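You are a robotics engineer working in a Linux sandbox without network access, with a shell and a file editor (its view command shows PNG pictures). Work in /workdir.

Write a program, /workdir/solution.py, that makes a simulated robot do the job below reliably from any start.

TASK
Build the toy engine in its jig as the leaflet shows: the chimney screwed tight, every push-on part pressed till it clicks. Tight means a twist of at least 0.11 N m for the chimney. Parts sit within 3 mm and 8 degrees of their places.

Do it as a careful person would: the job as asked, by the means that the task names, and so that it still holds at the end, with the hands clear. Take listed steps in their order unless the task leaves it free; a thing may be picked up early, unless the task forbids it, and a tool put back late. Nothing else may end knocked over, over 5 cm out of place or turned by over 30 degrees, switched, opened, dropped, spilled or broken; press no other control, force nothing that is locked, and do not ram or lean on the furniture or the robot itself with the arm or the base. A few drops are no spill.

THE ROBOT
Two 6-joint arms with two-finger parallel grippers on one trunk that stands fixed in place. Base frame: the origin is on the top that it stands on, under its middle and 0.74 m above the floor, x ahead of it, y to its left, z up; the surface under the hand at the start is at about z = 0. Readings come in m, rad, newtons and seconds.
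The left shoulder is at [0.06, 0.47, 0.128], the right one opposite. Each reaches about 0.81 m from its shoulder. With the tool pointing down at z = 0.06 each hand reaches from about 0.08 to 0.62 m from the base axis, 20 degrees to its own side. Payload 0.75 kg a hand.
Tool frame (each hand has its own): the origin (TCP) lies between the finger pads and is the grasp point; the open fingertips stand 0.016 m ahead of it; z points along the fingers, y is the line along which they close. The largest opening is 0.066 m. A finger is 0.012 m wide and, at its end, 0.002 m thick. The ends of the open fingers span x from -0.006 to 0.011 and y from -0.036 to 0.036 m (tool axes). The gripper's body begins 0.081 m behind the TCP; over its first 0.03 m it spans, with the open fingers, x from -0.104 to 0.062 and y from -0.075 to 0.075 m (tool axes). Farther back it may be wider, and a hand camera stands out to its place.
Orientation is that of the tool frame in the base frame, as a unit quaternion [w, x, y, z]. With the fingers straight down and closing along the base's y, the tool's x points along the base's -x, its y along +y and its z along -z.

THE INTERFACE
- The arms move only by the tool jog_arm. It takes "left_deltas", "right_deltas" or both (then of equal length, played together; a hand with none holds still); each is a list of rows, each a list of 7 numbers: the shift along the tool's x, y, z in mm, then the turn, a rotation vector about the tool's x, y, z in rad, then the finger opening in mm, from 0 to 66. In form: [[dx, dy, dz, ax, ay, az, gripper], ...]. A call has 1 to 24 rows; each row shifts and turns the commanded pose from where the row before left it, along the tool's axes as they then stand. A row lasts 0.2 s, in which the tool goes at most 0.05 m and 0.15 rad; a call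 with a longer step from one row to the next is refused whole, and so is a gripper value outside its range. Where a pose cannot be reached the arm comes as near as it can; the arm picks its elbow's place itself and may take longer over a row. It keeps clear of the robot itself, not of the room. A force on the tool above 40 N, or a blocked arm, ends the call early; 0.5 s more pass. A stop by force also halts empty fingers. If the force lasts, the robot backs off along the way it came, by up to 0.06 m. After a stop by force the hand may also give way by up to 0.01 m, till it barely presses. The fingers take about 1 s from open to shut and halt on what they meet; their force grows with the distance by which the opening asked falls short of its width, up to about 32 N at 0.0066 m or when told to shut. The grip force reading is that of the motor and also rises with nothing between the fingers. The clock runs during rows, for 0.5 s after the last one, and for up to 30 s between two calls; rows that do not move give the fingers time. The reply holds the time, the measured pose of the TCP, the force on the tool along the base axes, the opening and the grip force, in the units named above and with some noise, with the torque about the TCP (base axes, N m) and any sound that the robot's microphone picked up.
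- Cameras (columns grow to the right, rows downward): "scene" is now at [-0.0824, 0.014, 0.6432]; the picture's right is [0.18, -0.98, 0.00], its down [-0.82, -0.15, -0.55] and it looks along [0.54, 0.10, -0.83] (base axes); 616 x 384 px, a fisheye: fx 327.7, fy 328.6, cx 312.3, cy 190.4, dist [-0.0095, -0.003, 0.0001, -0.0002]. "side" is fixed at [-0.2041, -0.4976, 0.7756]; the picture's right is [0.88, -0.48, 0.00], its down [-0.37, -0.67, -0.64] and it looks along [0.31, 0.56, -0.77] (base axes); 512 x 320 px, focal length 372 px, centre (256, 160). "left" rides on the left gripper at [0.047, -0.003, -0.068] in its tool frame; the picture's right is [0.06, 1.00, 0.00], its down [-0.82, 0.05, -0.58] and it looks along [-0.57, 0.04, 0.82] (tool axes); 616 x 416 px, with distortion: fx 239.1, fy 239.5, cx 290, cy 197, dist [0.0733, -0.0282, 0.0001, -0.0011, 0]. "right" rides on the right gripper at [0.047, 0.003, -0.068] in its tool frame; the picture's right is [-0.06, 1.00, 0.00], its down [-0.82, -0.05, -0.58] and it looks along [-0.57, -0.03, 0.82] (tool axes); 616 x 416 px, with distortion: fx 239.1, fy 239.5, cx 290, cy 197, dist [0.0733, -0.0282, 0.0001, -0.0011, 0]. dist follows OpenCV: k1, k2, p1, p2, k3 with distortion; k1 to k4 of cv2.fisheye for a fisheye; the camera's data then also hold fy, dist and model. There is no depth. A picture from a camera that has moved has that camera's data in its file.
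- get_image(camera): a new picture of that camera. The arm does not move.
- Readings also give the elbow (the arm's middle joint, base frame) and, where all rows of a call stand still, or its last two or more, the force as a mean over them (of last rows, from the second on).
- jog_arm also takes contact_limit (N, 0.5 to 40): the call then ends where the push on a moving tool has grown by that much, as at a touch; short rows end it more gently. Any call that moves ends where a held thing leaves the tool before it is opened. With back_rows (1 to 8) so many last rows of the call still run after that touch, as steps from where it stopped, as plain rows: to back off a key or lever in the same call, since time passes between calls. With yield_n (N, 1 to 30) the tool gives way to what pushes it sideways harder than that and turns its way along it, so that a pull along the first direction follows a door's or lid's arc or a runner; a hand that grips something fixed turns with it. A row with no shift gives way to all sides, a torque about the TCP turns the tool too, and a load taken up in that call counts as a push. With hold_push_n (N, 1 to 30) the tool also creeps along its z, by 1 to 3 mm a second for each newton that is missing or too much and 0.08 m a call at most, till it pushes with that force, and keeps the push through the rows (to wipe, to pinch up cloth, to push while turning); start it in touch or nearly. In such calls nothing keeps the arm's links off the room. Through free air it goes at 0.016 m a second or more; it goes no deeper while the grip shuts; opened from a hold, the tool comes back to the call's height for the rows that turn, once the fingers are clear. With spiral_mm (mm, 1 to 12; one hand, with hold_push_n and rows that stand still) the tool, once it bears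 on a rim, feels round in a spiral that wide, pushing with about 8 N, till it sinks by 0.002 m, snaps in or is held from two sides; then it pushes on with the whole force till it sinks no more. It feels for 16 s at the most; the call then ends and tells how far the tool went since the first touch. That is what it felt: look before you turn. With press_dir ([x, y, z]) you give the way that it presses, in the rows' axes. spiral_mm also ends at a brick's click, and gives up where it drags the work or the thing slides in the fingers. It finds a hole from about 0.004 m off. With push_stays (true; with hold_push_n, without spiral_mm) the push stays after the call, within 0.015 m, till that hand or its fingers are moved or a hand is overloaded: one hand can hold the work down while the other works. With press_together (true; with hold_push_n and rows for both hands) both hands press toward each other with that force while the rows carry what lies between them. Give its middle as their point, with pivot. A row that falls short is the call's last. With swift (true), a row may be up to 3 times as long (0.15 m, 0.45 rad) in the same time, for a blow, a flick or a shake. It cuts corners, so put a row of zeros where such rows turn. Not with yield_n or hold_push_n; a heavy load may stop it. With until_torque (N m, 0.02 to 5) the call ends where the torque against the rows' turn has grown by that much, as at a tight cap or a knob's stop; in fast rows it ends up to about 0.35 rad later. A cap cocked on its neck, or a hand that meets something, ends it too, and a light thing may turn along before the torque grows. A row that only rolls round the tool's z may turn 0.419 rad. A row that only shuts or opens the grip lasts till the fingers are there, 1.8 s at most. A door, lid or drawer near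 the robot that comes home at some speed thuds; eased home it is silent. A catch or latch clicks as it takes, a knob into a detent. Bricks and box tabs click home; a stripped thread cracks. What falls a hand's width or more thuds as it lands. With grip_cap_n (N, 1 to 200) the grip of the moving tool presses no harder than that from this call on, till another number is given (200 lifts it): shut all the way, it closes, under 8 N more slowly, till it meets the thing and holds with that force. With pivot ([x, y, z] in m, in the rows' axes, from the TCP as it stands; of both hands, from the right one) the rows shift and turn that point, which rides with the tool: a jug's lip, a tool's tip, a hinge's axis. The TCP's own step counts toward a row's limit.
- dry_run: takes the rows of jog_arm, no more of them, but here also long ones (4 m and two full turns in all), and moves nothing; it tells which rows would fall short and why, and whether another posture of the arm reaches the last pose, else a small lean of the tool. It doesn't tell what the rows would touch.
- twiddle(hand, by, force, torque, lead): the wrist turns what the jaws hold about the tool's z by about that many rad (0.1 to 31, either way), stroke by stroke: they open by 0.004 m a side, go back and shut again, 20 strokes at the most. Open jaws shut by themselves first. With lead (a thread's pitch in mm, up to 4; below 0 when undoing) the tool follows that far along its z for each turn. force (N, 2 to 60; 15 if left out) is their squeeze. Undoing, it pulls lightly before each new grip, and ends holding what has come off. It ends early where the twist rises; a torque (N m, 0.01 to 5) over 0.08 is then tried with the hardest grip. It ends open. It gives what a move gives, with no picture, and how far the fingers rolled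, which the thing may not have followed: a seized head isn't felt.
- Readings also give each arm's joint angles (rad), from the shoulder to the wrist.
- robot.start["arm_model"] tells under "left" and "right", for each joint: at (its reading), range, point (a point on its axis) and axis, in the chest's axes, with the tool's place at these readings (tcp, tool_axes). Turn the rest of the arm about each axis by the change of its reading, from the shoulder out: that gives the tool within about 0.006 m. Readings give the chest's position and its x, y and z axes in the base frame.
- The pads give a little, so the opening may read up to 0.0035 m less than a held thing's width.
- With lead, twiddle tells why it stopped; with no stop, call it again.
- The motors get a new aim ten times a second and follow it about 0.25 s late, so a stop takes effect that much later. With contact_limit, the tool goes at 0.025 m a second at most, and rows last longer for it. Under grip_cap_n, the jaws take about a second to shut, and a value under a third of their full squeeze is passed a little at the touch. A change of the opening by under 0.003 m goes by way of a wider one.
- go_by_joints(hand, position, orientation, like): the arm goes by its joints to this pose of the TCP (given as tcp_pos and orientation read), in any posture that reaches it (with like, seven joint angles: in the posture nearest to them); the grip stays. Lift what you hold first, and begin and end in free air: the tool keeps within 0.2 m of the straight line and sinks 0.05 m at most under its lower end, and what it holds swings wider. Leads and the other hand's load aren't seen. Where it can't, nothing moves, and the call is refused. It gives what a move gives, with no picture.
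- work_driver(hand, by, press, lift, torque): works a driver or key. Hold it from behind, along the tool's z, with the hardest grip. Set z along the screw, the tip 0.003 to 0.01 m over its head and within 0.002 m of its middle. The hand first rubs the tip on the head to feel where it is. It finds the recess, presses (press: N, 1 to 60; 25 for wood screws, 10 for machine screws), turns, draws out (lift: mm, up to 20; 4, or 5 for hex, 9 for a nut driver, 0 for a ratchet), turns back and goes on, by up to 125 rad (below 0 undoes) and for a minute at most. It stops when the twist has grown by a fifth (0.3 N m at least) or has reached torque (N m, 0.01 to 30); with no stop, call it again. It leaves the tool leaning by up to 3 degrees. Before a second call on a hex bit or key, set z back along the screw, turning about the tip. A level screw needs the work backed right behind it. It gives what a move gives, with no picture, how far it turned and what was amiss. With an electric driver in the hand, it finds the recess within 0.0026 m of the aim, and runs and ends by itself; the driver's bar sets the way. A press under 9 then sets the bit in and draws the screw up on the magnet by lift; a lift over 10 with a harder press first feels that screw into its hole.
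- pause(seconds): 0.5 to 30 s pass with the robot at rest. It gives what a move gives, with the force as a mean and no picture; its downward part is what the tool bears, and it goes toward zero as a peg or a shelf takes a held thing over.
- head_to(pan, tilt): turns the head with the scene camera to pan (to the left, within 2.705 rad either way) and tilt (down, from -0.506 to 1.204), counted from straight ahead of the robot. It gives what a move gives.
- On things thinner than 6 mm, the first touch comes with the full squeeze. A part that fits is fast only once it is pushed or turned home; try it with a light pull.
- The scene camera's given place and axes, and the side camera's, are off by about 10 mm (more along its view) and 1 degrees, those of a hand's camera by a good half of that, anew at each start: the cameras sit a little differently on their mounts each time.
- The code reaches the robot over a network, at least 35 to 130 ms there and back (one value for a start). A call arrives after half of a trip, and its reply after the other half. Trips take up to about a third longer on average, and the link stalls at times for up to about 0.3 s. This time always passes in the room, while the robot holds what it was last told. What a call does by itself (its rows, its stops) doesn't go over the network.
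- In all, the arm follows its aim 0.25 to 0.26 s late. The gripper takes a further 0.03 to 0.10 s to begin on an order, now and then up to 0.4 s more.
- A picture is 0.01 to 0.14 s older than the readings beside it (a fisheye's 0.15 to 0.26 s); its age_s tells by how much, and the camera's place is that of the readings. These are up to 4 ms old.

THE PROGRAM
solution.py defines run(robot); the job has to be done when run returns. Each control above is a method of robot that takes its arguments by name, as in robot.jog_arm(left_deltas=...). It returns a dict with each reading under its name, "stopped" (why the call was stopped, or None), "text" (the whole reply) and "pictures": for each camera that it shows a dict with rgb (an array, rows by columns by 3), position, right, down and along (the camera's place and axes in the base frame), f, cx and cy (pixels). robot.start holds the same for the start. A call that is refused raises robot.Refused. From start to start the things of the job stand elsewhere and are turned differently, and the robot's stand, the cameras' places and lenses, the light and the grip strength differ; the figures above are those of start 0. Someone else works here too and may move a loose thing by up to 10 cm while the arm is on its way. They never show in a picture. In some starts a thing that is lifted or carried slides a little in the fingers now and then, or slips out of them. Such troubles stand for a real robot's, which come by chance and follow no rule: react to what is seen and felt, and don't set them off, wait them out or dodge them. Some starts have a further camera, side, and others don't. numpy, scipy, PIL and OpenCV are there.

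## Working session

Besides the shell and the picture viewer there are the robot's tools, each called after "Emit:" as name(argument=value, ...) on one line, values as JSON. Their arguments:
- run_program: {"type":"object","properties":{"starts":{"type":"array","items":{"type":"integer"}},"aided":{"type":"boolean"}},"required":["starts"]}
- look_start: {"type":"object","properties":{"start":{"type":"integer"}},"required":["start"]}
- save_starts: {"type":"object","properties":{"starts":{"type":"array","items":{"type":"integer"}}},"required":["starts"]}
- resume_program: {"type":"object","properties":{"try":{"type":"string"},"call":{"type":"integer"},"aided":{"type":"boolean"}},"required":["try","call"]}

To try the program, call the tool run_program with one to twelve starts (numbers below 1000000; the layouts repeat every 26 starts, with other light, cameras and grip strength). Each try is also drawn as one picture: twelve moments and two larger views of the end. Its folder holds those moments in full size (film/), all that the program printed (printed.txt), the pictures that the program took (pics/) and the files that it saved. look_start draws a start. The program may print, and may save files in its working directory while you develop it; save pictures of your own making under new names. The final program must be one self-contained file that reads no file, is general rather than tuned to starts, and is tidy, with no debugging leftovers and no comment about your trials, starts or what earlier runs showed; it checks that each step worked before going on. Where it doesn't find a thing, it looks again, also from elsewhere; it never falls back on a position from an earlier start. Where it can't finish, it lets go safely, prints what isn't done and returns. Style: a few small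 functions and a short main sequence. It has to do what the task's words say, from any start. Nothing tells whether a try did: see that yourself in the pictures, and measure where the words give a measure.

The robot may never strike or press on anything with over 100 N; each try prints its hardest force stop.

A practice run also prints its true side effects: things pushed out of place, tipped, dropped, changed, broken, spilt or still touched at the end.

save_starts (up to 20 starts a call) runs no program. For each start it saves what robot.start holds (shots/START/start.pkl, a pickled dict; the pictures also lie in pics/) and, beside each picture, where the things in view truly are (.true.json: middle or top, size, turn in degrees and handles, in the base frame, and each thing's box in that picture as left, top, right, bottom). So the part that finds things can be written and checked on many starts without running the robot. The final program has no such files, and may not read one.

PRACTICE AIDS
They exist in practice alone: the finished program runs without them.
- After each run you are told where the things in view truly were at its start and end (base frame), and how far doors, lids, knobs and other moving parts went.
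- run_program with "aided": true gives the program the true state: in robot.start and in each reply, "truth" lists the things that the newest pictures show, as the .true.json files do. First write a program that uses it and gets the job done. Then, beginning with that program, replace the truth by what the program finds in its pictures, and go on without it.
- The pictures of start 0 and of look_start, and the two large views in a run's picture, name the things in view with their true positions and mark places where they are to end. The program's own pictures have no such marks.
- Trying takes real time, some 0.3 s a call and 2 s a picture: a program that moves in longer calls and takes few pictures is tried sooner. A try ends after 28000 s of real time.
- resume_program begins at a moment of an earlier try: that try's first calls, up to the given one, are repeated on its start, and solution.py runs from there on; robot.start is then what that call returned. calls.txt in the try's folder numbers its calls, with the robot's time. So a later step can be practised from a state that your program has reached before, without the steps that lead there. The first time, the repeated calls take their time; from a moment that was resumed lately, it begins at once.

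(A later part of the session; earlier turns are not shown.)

```bash
cd /workdir && ls && wc -l src/*.py dev/*.py && ls runs | tail -20 && nproc && free -g
```

```text
dev
pics
runs
shots
solution.py
src
start0
   186 src/a_geometry.py
   177 src/b_parts.py
   303 src/c_vision.py
   156 src/d_arm.py
    71 src/e_calibration.py
   151 src/f_bench.py
   311 src/g_work.py
    71 src/h_main.py
    79 dev/ba.py
    18 dev/ba1.py
     8 dev/ba2.py
    11 dev/ba3.py
     7 dev/ba4.py
    44 dev/base0.py
    13 dev/build.py
    31 dev/cal1.py
    14 dev/det1.py
    18 dev/det2.py
    17 dev/det3.py
    14 dev/det4.py
    11 dev/det5.py
    12 dev/det6.py
    71 dev/fing.py
     9 dev/fr1.py
    29 dev/fr2.py
    41 dev/hooks.py
    20 dev/id1.py
     9 dev/id2.py
    13 dev/id3.py
    11 dev/id4.py
    11 dev/id5.py
     4 dev/id6.py
    18 dev/kin.py
    23 dev/kin2.py
    13 dev/lay.py
    26 dev/lib.py
    45 dev/load.py
    23 dev/maps.py
    19 dev/mk.py
    87 dev/models_p.py
    18 dev/plan1.py
    20 dev/plot.py
    23 dev/s013.py
     7 dev/sheet.py
    16 dev/show.py
    28 dev/steps.py
    12 dev/stiff.py
    13 dev/t1.py
     5 dev/t2.py
     8 dev/t3.py
  2345 total
018_start0
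019_start0
020_start0
021_start0
022_start0
023_start0
024_start0
025_start0
026_start0
027_start0
028_start0
029_start0
030_start0
031_start1
031_start4
032_start1
033_start0
033_start1
033_start4
033_start5
2
               total        used        free      shared  buff/cache   available
Mem:               3           0           3           0           0           3
Swap:              0           0           0
```

```bash
cd /workdir && cat src/a_geometry.py src/b_parts.py
```

```text
from collections import namedtuple
from functools import cache
from itertools import product

import cv2
import numpy as np
from scipy.ndimage import distance_transform_edt
from scipy.spatial import ConvexHull
from scipy.spatial.transform import Rotation

DEG = np.pi / 180
X, Y, Z = np.eye(3)


class Trouble(Exception):
    """A step did not work."""


# ---------------------------------------------------------------- poses (4 x 4, mm and rad)

def pose(shift=(0, 0, 0), turn=(0, 0, 0)):
    T = np.eye(4)
    T[:3, :3] = cv2.Rodrigues(np.array(turn, float))[0]
    T[:3, 3] = shift
    return T


def flat(x, y, z=0.0, yaw=0.0):
    return pose((x, y, z), (0, 0, yaw))


def raised(T, height):
    return flat(0, 0, height) @ T


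def framed(metres, x, y, z):
    """The pose of a frame that the robot gives by its origin and axes."""
    return pose(np.array(metres) * 1000, Rotation.from_matrix(np.c_[x, y, z]).as_rotvec())


def step(six):
    return pose(six[:3], six[3:])


def unstep(T):
    return np.r_[T[:3, 3], Rotation.from_matrix(T[:3, :3]).as_rotvec()]


def inv(T):
    return np.linalg.inv(T)


def gap(A, B):
    """The shift and turn, along the outer axes, that take pose A to pose B."""
    return np.r_[B[:3, 3] - A[:3, 3], Rotation.from_matrix(B[:3, :3] @ A[:3, :3].T).as_rotvec()]


def between(A, B, mm, rad):
    """Evenly spaced poses on the straight way from A to B, no farther apart than this."""
    way = gap(A, B)
    count = int(np.ceil(max(norm(way[:3]) / mm, norm(way[3:]) / rad, 1e-9)))
    return [pose(share * way[:3]) @ turned(A, share * way[3:]) for share in np.arange(1, count + 1) / count]


def carry(T, points):
    return np.asarray(points) @ T[:3, :3].T + T[:3, 3]


def yaw_of(T):
    return np.arctan2(T[1, 0], T[0, 0])


def tilt_of(T):
    return np.arccos(np.clip(T[2, 2], -1, 1))


def turned(T, turn):
    """The pose turned about its own origin, by a rotation vector along the outer axes."""
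    return pose(T[:3, 3], turn) @ pose(-T[:3, 3]) @ T


def norm(v):
    return np.linalg.norm(v, axis=-1)


def unit(v):
    return v / (norm(v)[..., None] + 1e-12)


def best_first(pairs):
    return sorted(pairs, key=lambda pair: -pair[0])


def adjoint(T):
    """Takes a small step in the frame T to the same step in the frame that T is given in."""
    R = T[:3, :3]
    return np.block([[R, np.cross(T[:3, 3], R.T).T], [np.zeros((3, 3)), R]])


def spread(mm, degrees):
    """Covariance of a small step with these deviations along and about the three axes."""
    return np.diag(np.r_[np.broadcast_to(mm, 3), np.broadcast_to(degrees, 3) * DEG] ** 2)


# ---------------------------------------------------------------- shapes: unions of convex solids

def box(colour, x, y, z):
    return colour, np.array([(a, b, c) for a in x for b in y for c in z], float)


def prism(colour, axis, outline, ends):
    """A convex outline in the other two axes, drawn out along the given one."""
    return colour, np.array([np.insert(np.array(p, float), axis, e) for e in ends for p in outline])


def lathe(colour, axis, middle, *rings, sides=32):
    """A convex solid of revolution from rings given as (radius, place along the axis)."""
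    turn = np.arange(sides) * 2 * np.pi / sides
    circle = np.c_[np.cos(turn), np.sin(turn)]
    return colour, np.vstack([np.insert(middle + r * circle, axis, at, axis=1) for r, at in rings])


def mirrored(axis, *solids):
    flip = 1 - 2 * np.eye(3)[axis]
    return [*solids, *[(colour, points * flip) for colour, points in solids]]


class Shape:
    """Convex solids, with sample points along the edges that may show in a picture."""

    def __init__(self, solids, pitch=1.5):
        self.solids, rows, first = [], [], 0
        for colour, points in solids:
            hull = ConvexHull(points)
            middle = (points.min(0) + points.max(0)) / 2
            planes = np.unique(hull.equations.round(5), axis=0)
            self.solids.append((colour, planes, middle, norm(points - middle).max()))
            for i, (corners, beside) in enumerate(zip(hull.simplices, hull.neighbors)):
                for k, j in enumerate(beside):
                    faces = hull.equations[[i, j], :3]
                    if j > i and faces[0] @ faces[1] < 0.9999:
                        a, b = corners[k - 1], corners[k - 2]
                        count = max(1, round(norm(points[a] - points[b]) / pitch))
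                        rows += [(first + a, first + b, (n + 0.5) / count, *faces.ravel()) for n in range(count)]
            first += len(points)
        rows = np.array(rows)
        self.corners = np.vstack([points for _, points in solids])
        self.ends, self.share = rows[:, :2].astype(int), rows[:, 2:3]
        a, b = self.corners[self.ends.T]
        self.points, self.along = a + self.share * (b - a), unit(b - a)
        self.faces = rows[:, 3:].reshape(-1, 2, 3)
        self.sharp = (self.faces[:, 0] * self.faces[:, 1]).sum(1) < np.cos(33 * DEG)

    def facing(self, eye):
        """Indices of the samples on creases that face the eye, or on the outline seen from it."""
        front = (np.einsum('nfk,nk->nf', self.faces, eye - self.points) > 0).sum(1)
        return np.flatnonzero((front == 1) | ((front == 2) & self.sharp))


def cast(things, rays):
    """Range, colour and normal of what each ray from the camera meets first among (shape, pose) things."""
    reach, colours, normals = np.full(len(rays), 1e4), np.zeros((len(rays), 3)), np.zeros((len(rays), 3))
    for shape, T in things:
        eye, local = inv(T)[:3, 3], rays @ T[:3, :3]
        for colour, planes, middle, radius in shape.solids:
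            near = np.flatnonzero(norm(middle - eye) ** 2 - np.maximum(local @ (middle - eye), 0) ** 2 < radius ** 2)
            if len(near):
                slope = local[near] @ planes[:, :3].T
                t = -(planes[:, :3] @ eye + planes[:, 3]) / np.where(slope == 0, 1e-12, slope)
                entries = np.where(slope < 0, t, -1e9)
                entry = entries.max(1)
                hit = (entry > 0) & (entry < np.where(slope >= 0, t, 1e9).min(1)) & (entry < reach[near])
                reach[near[hit]], colours[near[hit]] = entry[hit], colour
                normals[near[hit]] = planes[entries[hit].argmax(1), :3] @ T[:3, :3].T
    return reach, colours, normals


def clearance(points, things, far=30.0):
    """How far each point lies outside all (shape, pose) things, up to far."""
    least = np.full(points.shape[:-1], far)
    for shape, T in things:
        local = carry(inv(T), points)
        near = ((local > shape.corners.min(0) - far) & (local < shape.corners.max(0) + far)).all(-1)
        for _, planes, _, _ in shape.solids if near.any() else ():
            least[near] = np.minimum(least[near], (local[near] @ planes[:, :3].T + planes[:, 3]).max(1))
    return least


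# ---------------------------------------------------------------- the things (x to the engine's front, z up)

TABLE, WOOD, WHITE, STEEL = (105, 138, 168), (222, 200, 135), (235, 232, 230), (145, 145, 145)
GREY, BLACK, DARK = (115, 115, 115), (55, 55, 58), (30, 30, 30)
RED, GREEN, BLUE, YELLOW, BRASS = (215, 55, 55), (55, 145, 70), (35, 70, 150), (235, 190, 50), (190, 150, 50)


def bevelled(colour, x, y, z, bevel):
    """A box with all its edges cut off."""
    corners = box(colour, x, y, z)[1]
    inward = bevel * np.sign(corners.mean(0) - corners)
    return colour, np.vstack([corners + inward * (1 - axis) for axis in np.eye(3)])


def jig():
    def wall(inner, outer):
        return [(inner, 5.3), (outer, 5.3), (outer, 30.7), (inner + 1.9, 30.7), (inner, 27.1)]
    return [box(WOOD, (-109.7, 109.7), (-41.7, 41.7), (0, 5.3)), box(WOOD, (-85.6, 85.6), (-18.7, 18.7), (5.3, 21.4)),
            prism(RED, 2, [(96.5, -9.1), (96.5, 9.1), (107.7, 0)], (5.3, 5.4)),
            prism(WOOD, 1, wall(85.6, 94), (-27, 27)), *mirrored(1, prism(WOOD, 1, wall(85.6, 94) * np.array([-1, 1]), (5, 27))),
            *mirrored(0, *mirrored(1, prism(WOOD, 0, wall(20.6, 27), (72, 85.6)),
                                   lathe(STEEL, 2, (101.9, 34), (3.6, 5.3), (3.6, 5.9), sides=16)))]


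def rack():
    return [box(WOOD, (-84.7, 84.7), (-33.8, 33.8), (0, 4.2)),
            *mirrored(0, lathe(STEEL, 2, (77.9, 0), (3.6, 4.2), (3.6, 5), sides=16))]


def chassis():
    ends = [-82.6, *[axle + side for axle in (-40, 4, 48) for side in (-2.5, 2.5)], 82.6]
    flanks = [prism(GREY, 1, [(a, 5), (b, 5), (b, 14.9), (b - 2.6 * (b < 82), 19.9), (a + 2.6 * (a > -82), 19.9), (a, 14.9)],
                    (17.6, 20)) for a, b in zip(ends[::2], ends[1::2])]
    return [box(GREY, (-85, 82.6), (-20, 20), (0, 2.4)), box(GREY, (-85, -82.6), (-20, 20), (2.4, 19.9)),
            box(RED, (82.6, 85), (-20, 20), (0, 19.9)), box(GREY, (-98, -95), (-3, 3), (4.8, 10.8)),
            box(GREY, (-80, -54), (-10, 10), (2.4, 8.3)), box(GREY, (-53.5, -51.8), (-9, 9), (2.4, 12.5)),
            box(GREY, (-82.5, -80.6), (-9, 9), (2.4, 15.9)), box(GREY, (-25.4, -23.7), (-6.5, 6.5), (2.4, 23)),
            box(RED, (30.3, 31.7), (-6.5, 6.5), (22, 23)), box(BLACK, (30.3, 31.7), (-6.5, 6.5), (2.4, 22)),
            box(BRASS, (28.4, 30.3), (-3.5, 3.5), (13.9, 20.5)),
            *[box(GREY, x, (-7.5, 7.5), (2.4, 10.8)) for x in ((-18.6, -12.2), (18.1, 24.5))],
            *[box(GREY, x, (-10.5, 10.5), (2.4, 12.3)) for x in ((52.3, 53.8), (77.6, 79.1))],
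            *mirrored(1, *flanks, box(GREY, (-82.6, 82.6), (17.6, 20), (2.4, 5)),
                      box(GREY, (-80, -74.5), (10.6, 12.6), (2.4, 17.5)), box(GREY, (56.7, 74.7), (11.9, 13.4), (2.4, 12.3)),
                      *[box(GREY, x, (7.6, 9.8), (2.4, 19.6)) for x in ((-18.6, -12.2), (18.1, 24.5))])]


def wheelset(colour):
    return [lathe(STEEL, 1, (0, 0), (2, -21.3), (2, 21.3), sides=12),
            *mirrored(1, lathe(colour, 1, (0, 0), (17.3, 22.5), (17.3, 28.4)), lathe(colour, 1, (0, 0), (18.9, 21.3), (18.9, 22.5)))]


def motor():
    outline = [(a * y, 7.5 + b * z) for y, z in ((9.6, 2.3), (6.5, 7.4)) for a in (-1, 1) for b in (-1, 1)]
    return [prism(RED, 0, outline, (-23, -18.8)), prism(STEEL, 0, outline, (-18.8, 1.6)),
            lathe(WHITE, 0, (0, 7.5), (2.6, 9.5), (2.6, 24), sides=16)]


def footplate():
    def pad(back, front, half):
        return RED, np.vstack([box(RED, (back + d, front - d), (d - half, half - d), [z])[1] for z, d in ((16.6, 0), (21.9, 1.4))])
    return [box(RED, (-84.8, 84.8), (-28.9, 28.9), (14.6, 16.6)), box(RED, (-84.8, 84.8), (-20, 20), (4.5, 14.6)),
            *mirrored(0, *mirrored(1, box(RED, (77, 82), (14, 17), (0, 4.5)))),
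            pad(-81.2, -64.1, 19.8), pad(-54.7, -23.1, 21.7), lathe(RED, 2, (55.8, 0), (3.2, 16.6), (3.2, 58), sides=16),
            lathe(STEEL, 2, (55.8, 0), (2.9, 58), (2.9, 68.5), sides=16),
            lathe(RED, 2, (-2, 0), (2.4, 16.6), (2.4, 23.8), sides=16), lathe(RED, 2, (78.3, 0), (2.1, 16.6), (2.1, 21.7), sides=16)]


def boiler():
    return [lathe(GREEN, 0, (0, 22.8), (18, -44), (18, 17.5)), lathe(BLACK, 0, (0, 22.8), (18, 17.5), (18, 43.3)),
            box(GREEN, (-44, 43), (-11.7, 11.7), (0, 10.3)),
            *[lathe(BRASS, 0, (0, 22.8), (18.2, x - 1), (18.2, x + 1)) for x in (-39.1, -20.2, 8.7)],
            lathe(GREEN, 2, (-7.2, 0), (9.5, 30), (9.5, 41.8)), lathe(GREEN, 2, (-7.2, 0), (2.7, 41.8), (2.7, 48.7), sides=16),
            lathe(BLACK, 2, (28.7, 0), (9.8, 30), (9.8, 41.8)), lathe(DARK, 2, (28.7, 0), (3.7, 41), (3.7, 41.82), sides=16)]


def cab():
    return [*[wall for z in ((0, 22.7), (37, 43.8)) for wall in (*mirrored(0, box(BLUE, (16.6, 19), (-25, 25), z)),
                                                                 *mirrored(1, box(BLUE, (-16.6, 16.6), (22.6, 25), z)))],
            *mirrored(0, *mirrored(1, box(BLUE, (16.6, 19), (17.1, 25), (22.7, 37)), box(BLUE, (12.1, 16.6), (22.6, 25), (22.7, 37))))]


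def roof():
    arch = [(27.5 * s, 14.3 - 5.7 * s * s) for s in np.linspace(-1, 1, 11)]
    return [prism(WHITE, 0, [(-27.5, 6.3), (27.5, 6.3), *arch], (-20.5, 20.5)), box(WHITE, (-15, 15), (-20.5, 20.5), (0, 6.3))]


def finger():
    tip, root = box(DARK, (-2.8, 7.3), (0.1, 1.3), [16])[1], box(DARK, (-12.4, 18.3), (0.1, 26), [-40])[1]
    return [(DARK, np.vstack([tip, root])), box(DARK, (-14, 19), (0, 60), (-65, -38))]


SHAPES = {name: Shape(solids) for name, solids in {
    'jig': jig(), 'rack': rack(), 'chassis': chassis(), 'motor': motor(), 'footplate': footplate(), 'boiler': boiler(),
    'cab': cab(), 'roof': roof(), 'wheelset': wheelset(RED),
    'geared wheelset': [*wheelset(BLACK), lathe(WHITE, 1, (0, 0), (5.1, -2.9), (5.1, 2.9), sides=16)],
    'weight': [bevelled(GREY, (-11, 11), (-11, 11), (0, 22), 1)],
    'cell': [lathe(GREEN, 0, (0, 7), (7, -25), (7, 13)), lathe(STEEL, 0, (0, 7), (7, 13), (7, 23.8))],
    'chimney': [lathe(BLACK, 2, (0, 0), (10, 0), (10, 20.3)), lathe(BLACK, 2, (0, 0), (10, 20.3), (11.5, 24.7), (11.5, 28.9)),
                lathe(DARK, 2, (0, 0), (8, 28), (8, 28.92))],
    'dome': [lathe(YELLOW, 2, (0, 0), (9.4, 0), (9.4, 10.8), (8, 14.9), (5, 17.2), (0.5, 18))],
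    'headlamp': [bevelled(WHITE, (-5.5, 5.5), (-7, 7), (0, 18), 0.8), lathe(YELLOW, 0, (0, 11.2), (4.3, 5.2), (4.3, 6.3), sides=16)],
    'bunker': [*mirrored(0, box(YELLOW, (9.1, 11.4), (-23, 23), (0, 23.7))), box(DARK, (-9.1, 9.1), (-20.6, 20.6), (8, 21.2)),
               *mirrored(1, box(YELLOW, (-9.1, 9.1), (20.6, 23), (0, 23.7)))],
    'leaflet': [prism(WHITE, 0, [(-96.5, 0), (37.5, 265), (96.5, 0)], (-210, 210))],
    'post': [lathe(GREY, 2, (0, 0), (54, 0), (54, 50), sides=16), lathe(GREY, 2, (0, 0), (30, 50), (30, 600), sides=16)],
    'shoulder': [lathe(DARK, 2, (0, 0), (88, 0), (80, 115), (65, 180), sides=16)],
    'finger': finger(), 'other finger': mirrored(1, *finger())[2:]}.items()}


def alone(name, T=np.eye(4)):
    return [(SHAPES[name], T)]


def placed(group, T):
    return [(shape, T @ inside) for shape, inside in group]


def fingers(gap_mm):
    return alone('finger', flat(0, gap_mm / 2)) + alone('other finger', flat(0, -gap_mm / 2))


# The leaflet's steps. seat: the part's place (x, z) in the chassis; hold: where the fingertips lie on it (x, z);
# entry: how high over its seat it may first touch; hover: how high it is lined up;
# leans: by how many degrees the hand may lean to the front as it puts the part on, the best first.
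Part = namedtuple('Part', 'name seat hold width entry hover leans clicks', defaults=(False,))
BED, DECK, RACK = 21.4, 32, 26
WORKS = [Part('chassis', (0, 0), (0, 4), 40, 10, 25, (0, 10, 20, 28, -10)),
         Part('geared wheelset', (-40, 7.7), (0, -10), 57, 31, 46, (0,)),
         Part('wheelset', (4, 7.7), (0, -10), 57, 31, 46, (0,)),
         Part('wheelset', (48, 7.7), (0, -10), 57, 31, 46, (0,)),
         Part('motor', (-56.5, 8.3), (-9, 4.5), 19.5, 10, 28, (0, 12)),
         Part('weight', (65.7, 2.4), (0, 13), 22, 11, 34, (0, -12)),
         Part('cell', (2.8, 10.8), (0, 3.5), 14, 13, 28, (0, 10, 18), True)]
BODY = [Part('footplate', (0, DECK - 16.6), (-18, 11), 58, 7, 22, (0, 10, 20, -8), True),
        Part('boiler', (27.1, DECK), (21, 15), 36, 53, 64, (0, 10)),
        Part('chimney', (55.8, DECK + 41.8), (0, 8), 20, 11, 24, (0,)),
        Part('dome', (19.9, DECK + 41.8), (0, 2.5), 19, 8, 22, (0,), True),
        Part('headlamp', (78.3, DECK), (2, 3), 14, 7, 30, (20,), True),
        Part('bunker', (-72.6, DECK), (0, 6), 46, 7, 22, (12, 20), True),
        Part('cab', (-38.9, DECK), (0, 20), 50, 7, 50, (6, 16), True),
        Part('roof', (-38.9, DECK + 37.5), (0, 3.5), 55, 7, 22, (6, 16), True)]
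SLOTS = dict(zip(WORKS[1:4], (0, -52, 52)))


def middle_of(name):
    corners = SHAPES[name].corners
    return (corners.min(0) + corners.max(0)) / 2


@cache
def twins(name):
    """The turns that bring a part onto itself."""
    spin = np.arange(0, 360, 6)[:, None] * DEG
    turns = {'cell': spin * X, 'chimney': spin * Z, 'dome': spin * Z, 'motor': spin[::30] * X,
             'weight': Rotation.create_group('O').as_rotvec()}.get(name, spin[::60] * Z)
    if 'wheelset' in name:
        turns = np.vstack([spin * Y, np.pi * (np.cos(spin / 2) * X + np.sin(spin / 2) * Z)])
    if name in ('bunker', 'cab', 'roof'):
        turns = spin[::30] * Z
    return np.array([pose(middle_of(name), turn) @ pose(-middle_of(name)) for turn in turns])


@cache
def rests(name):
    """The poses in which a part can lie on the table at the origin, the upright one first."""
    corners = SHAPES[name].corners
    planes, found = ConvexHull(corners).equations, [flat(0, 0, -corners[:, 2].min())]
    heights = -planes @ np.r_[SHAPES[name].points.mean(0), 1]
    for down in (Y, -Y, Z, X, -X):
        lowest = np.where(planes[:, :3] @ down > 0.8, heights, np.inf).argmin()
        T = pose(turn=Rotation.align_vectors([-Z], [planes[lowest, :3]])[0].as_rotvec())
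        T = raised(T, -carry(T, corners)[:, 2].min())
        if heights[lowest] < 3.2 * heights.min() and all(((T @ twins(name))[:, 2, :3] @ R[2, :3]).max() < 0.9 for R in found):
            found.append(T)
    return found
```

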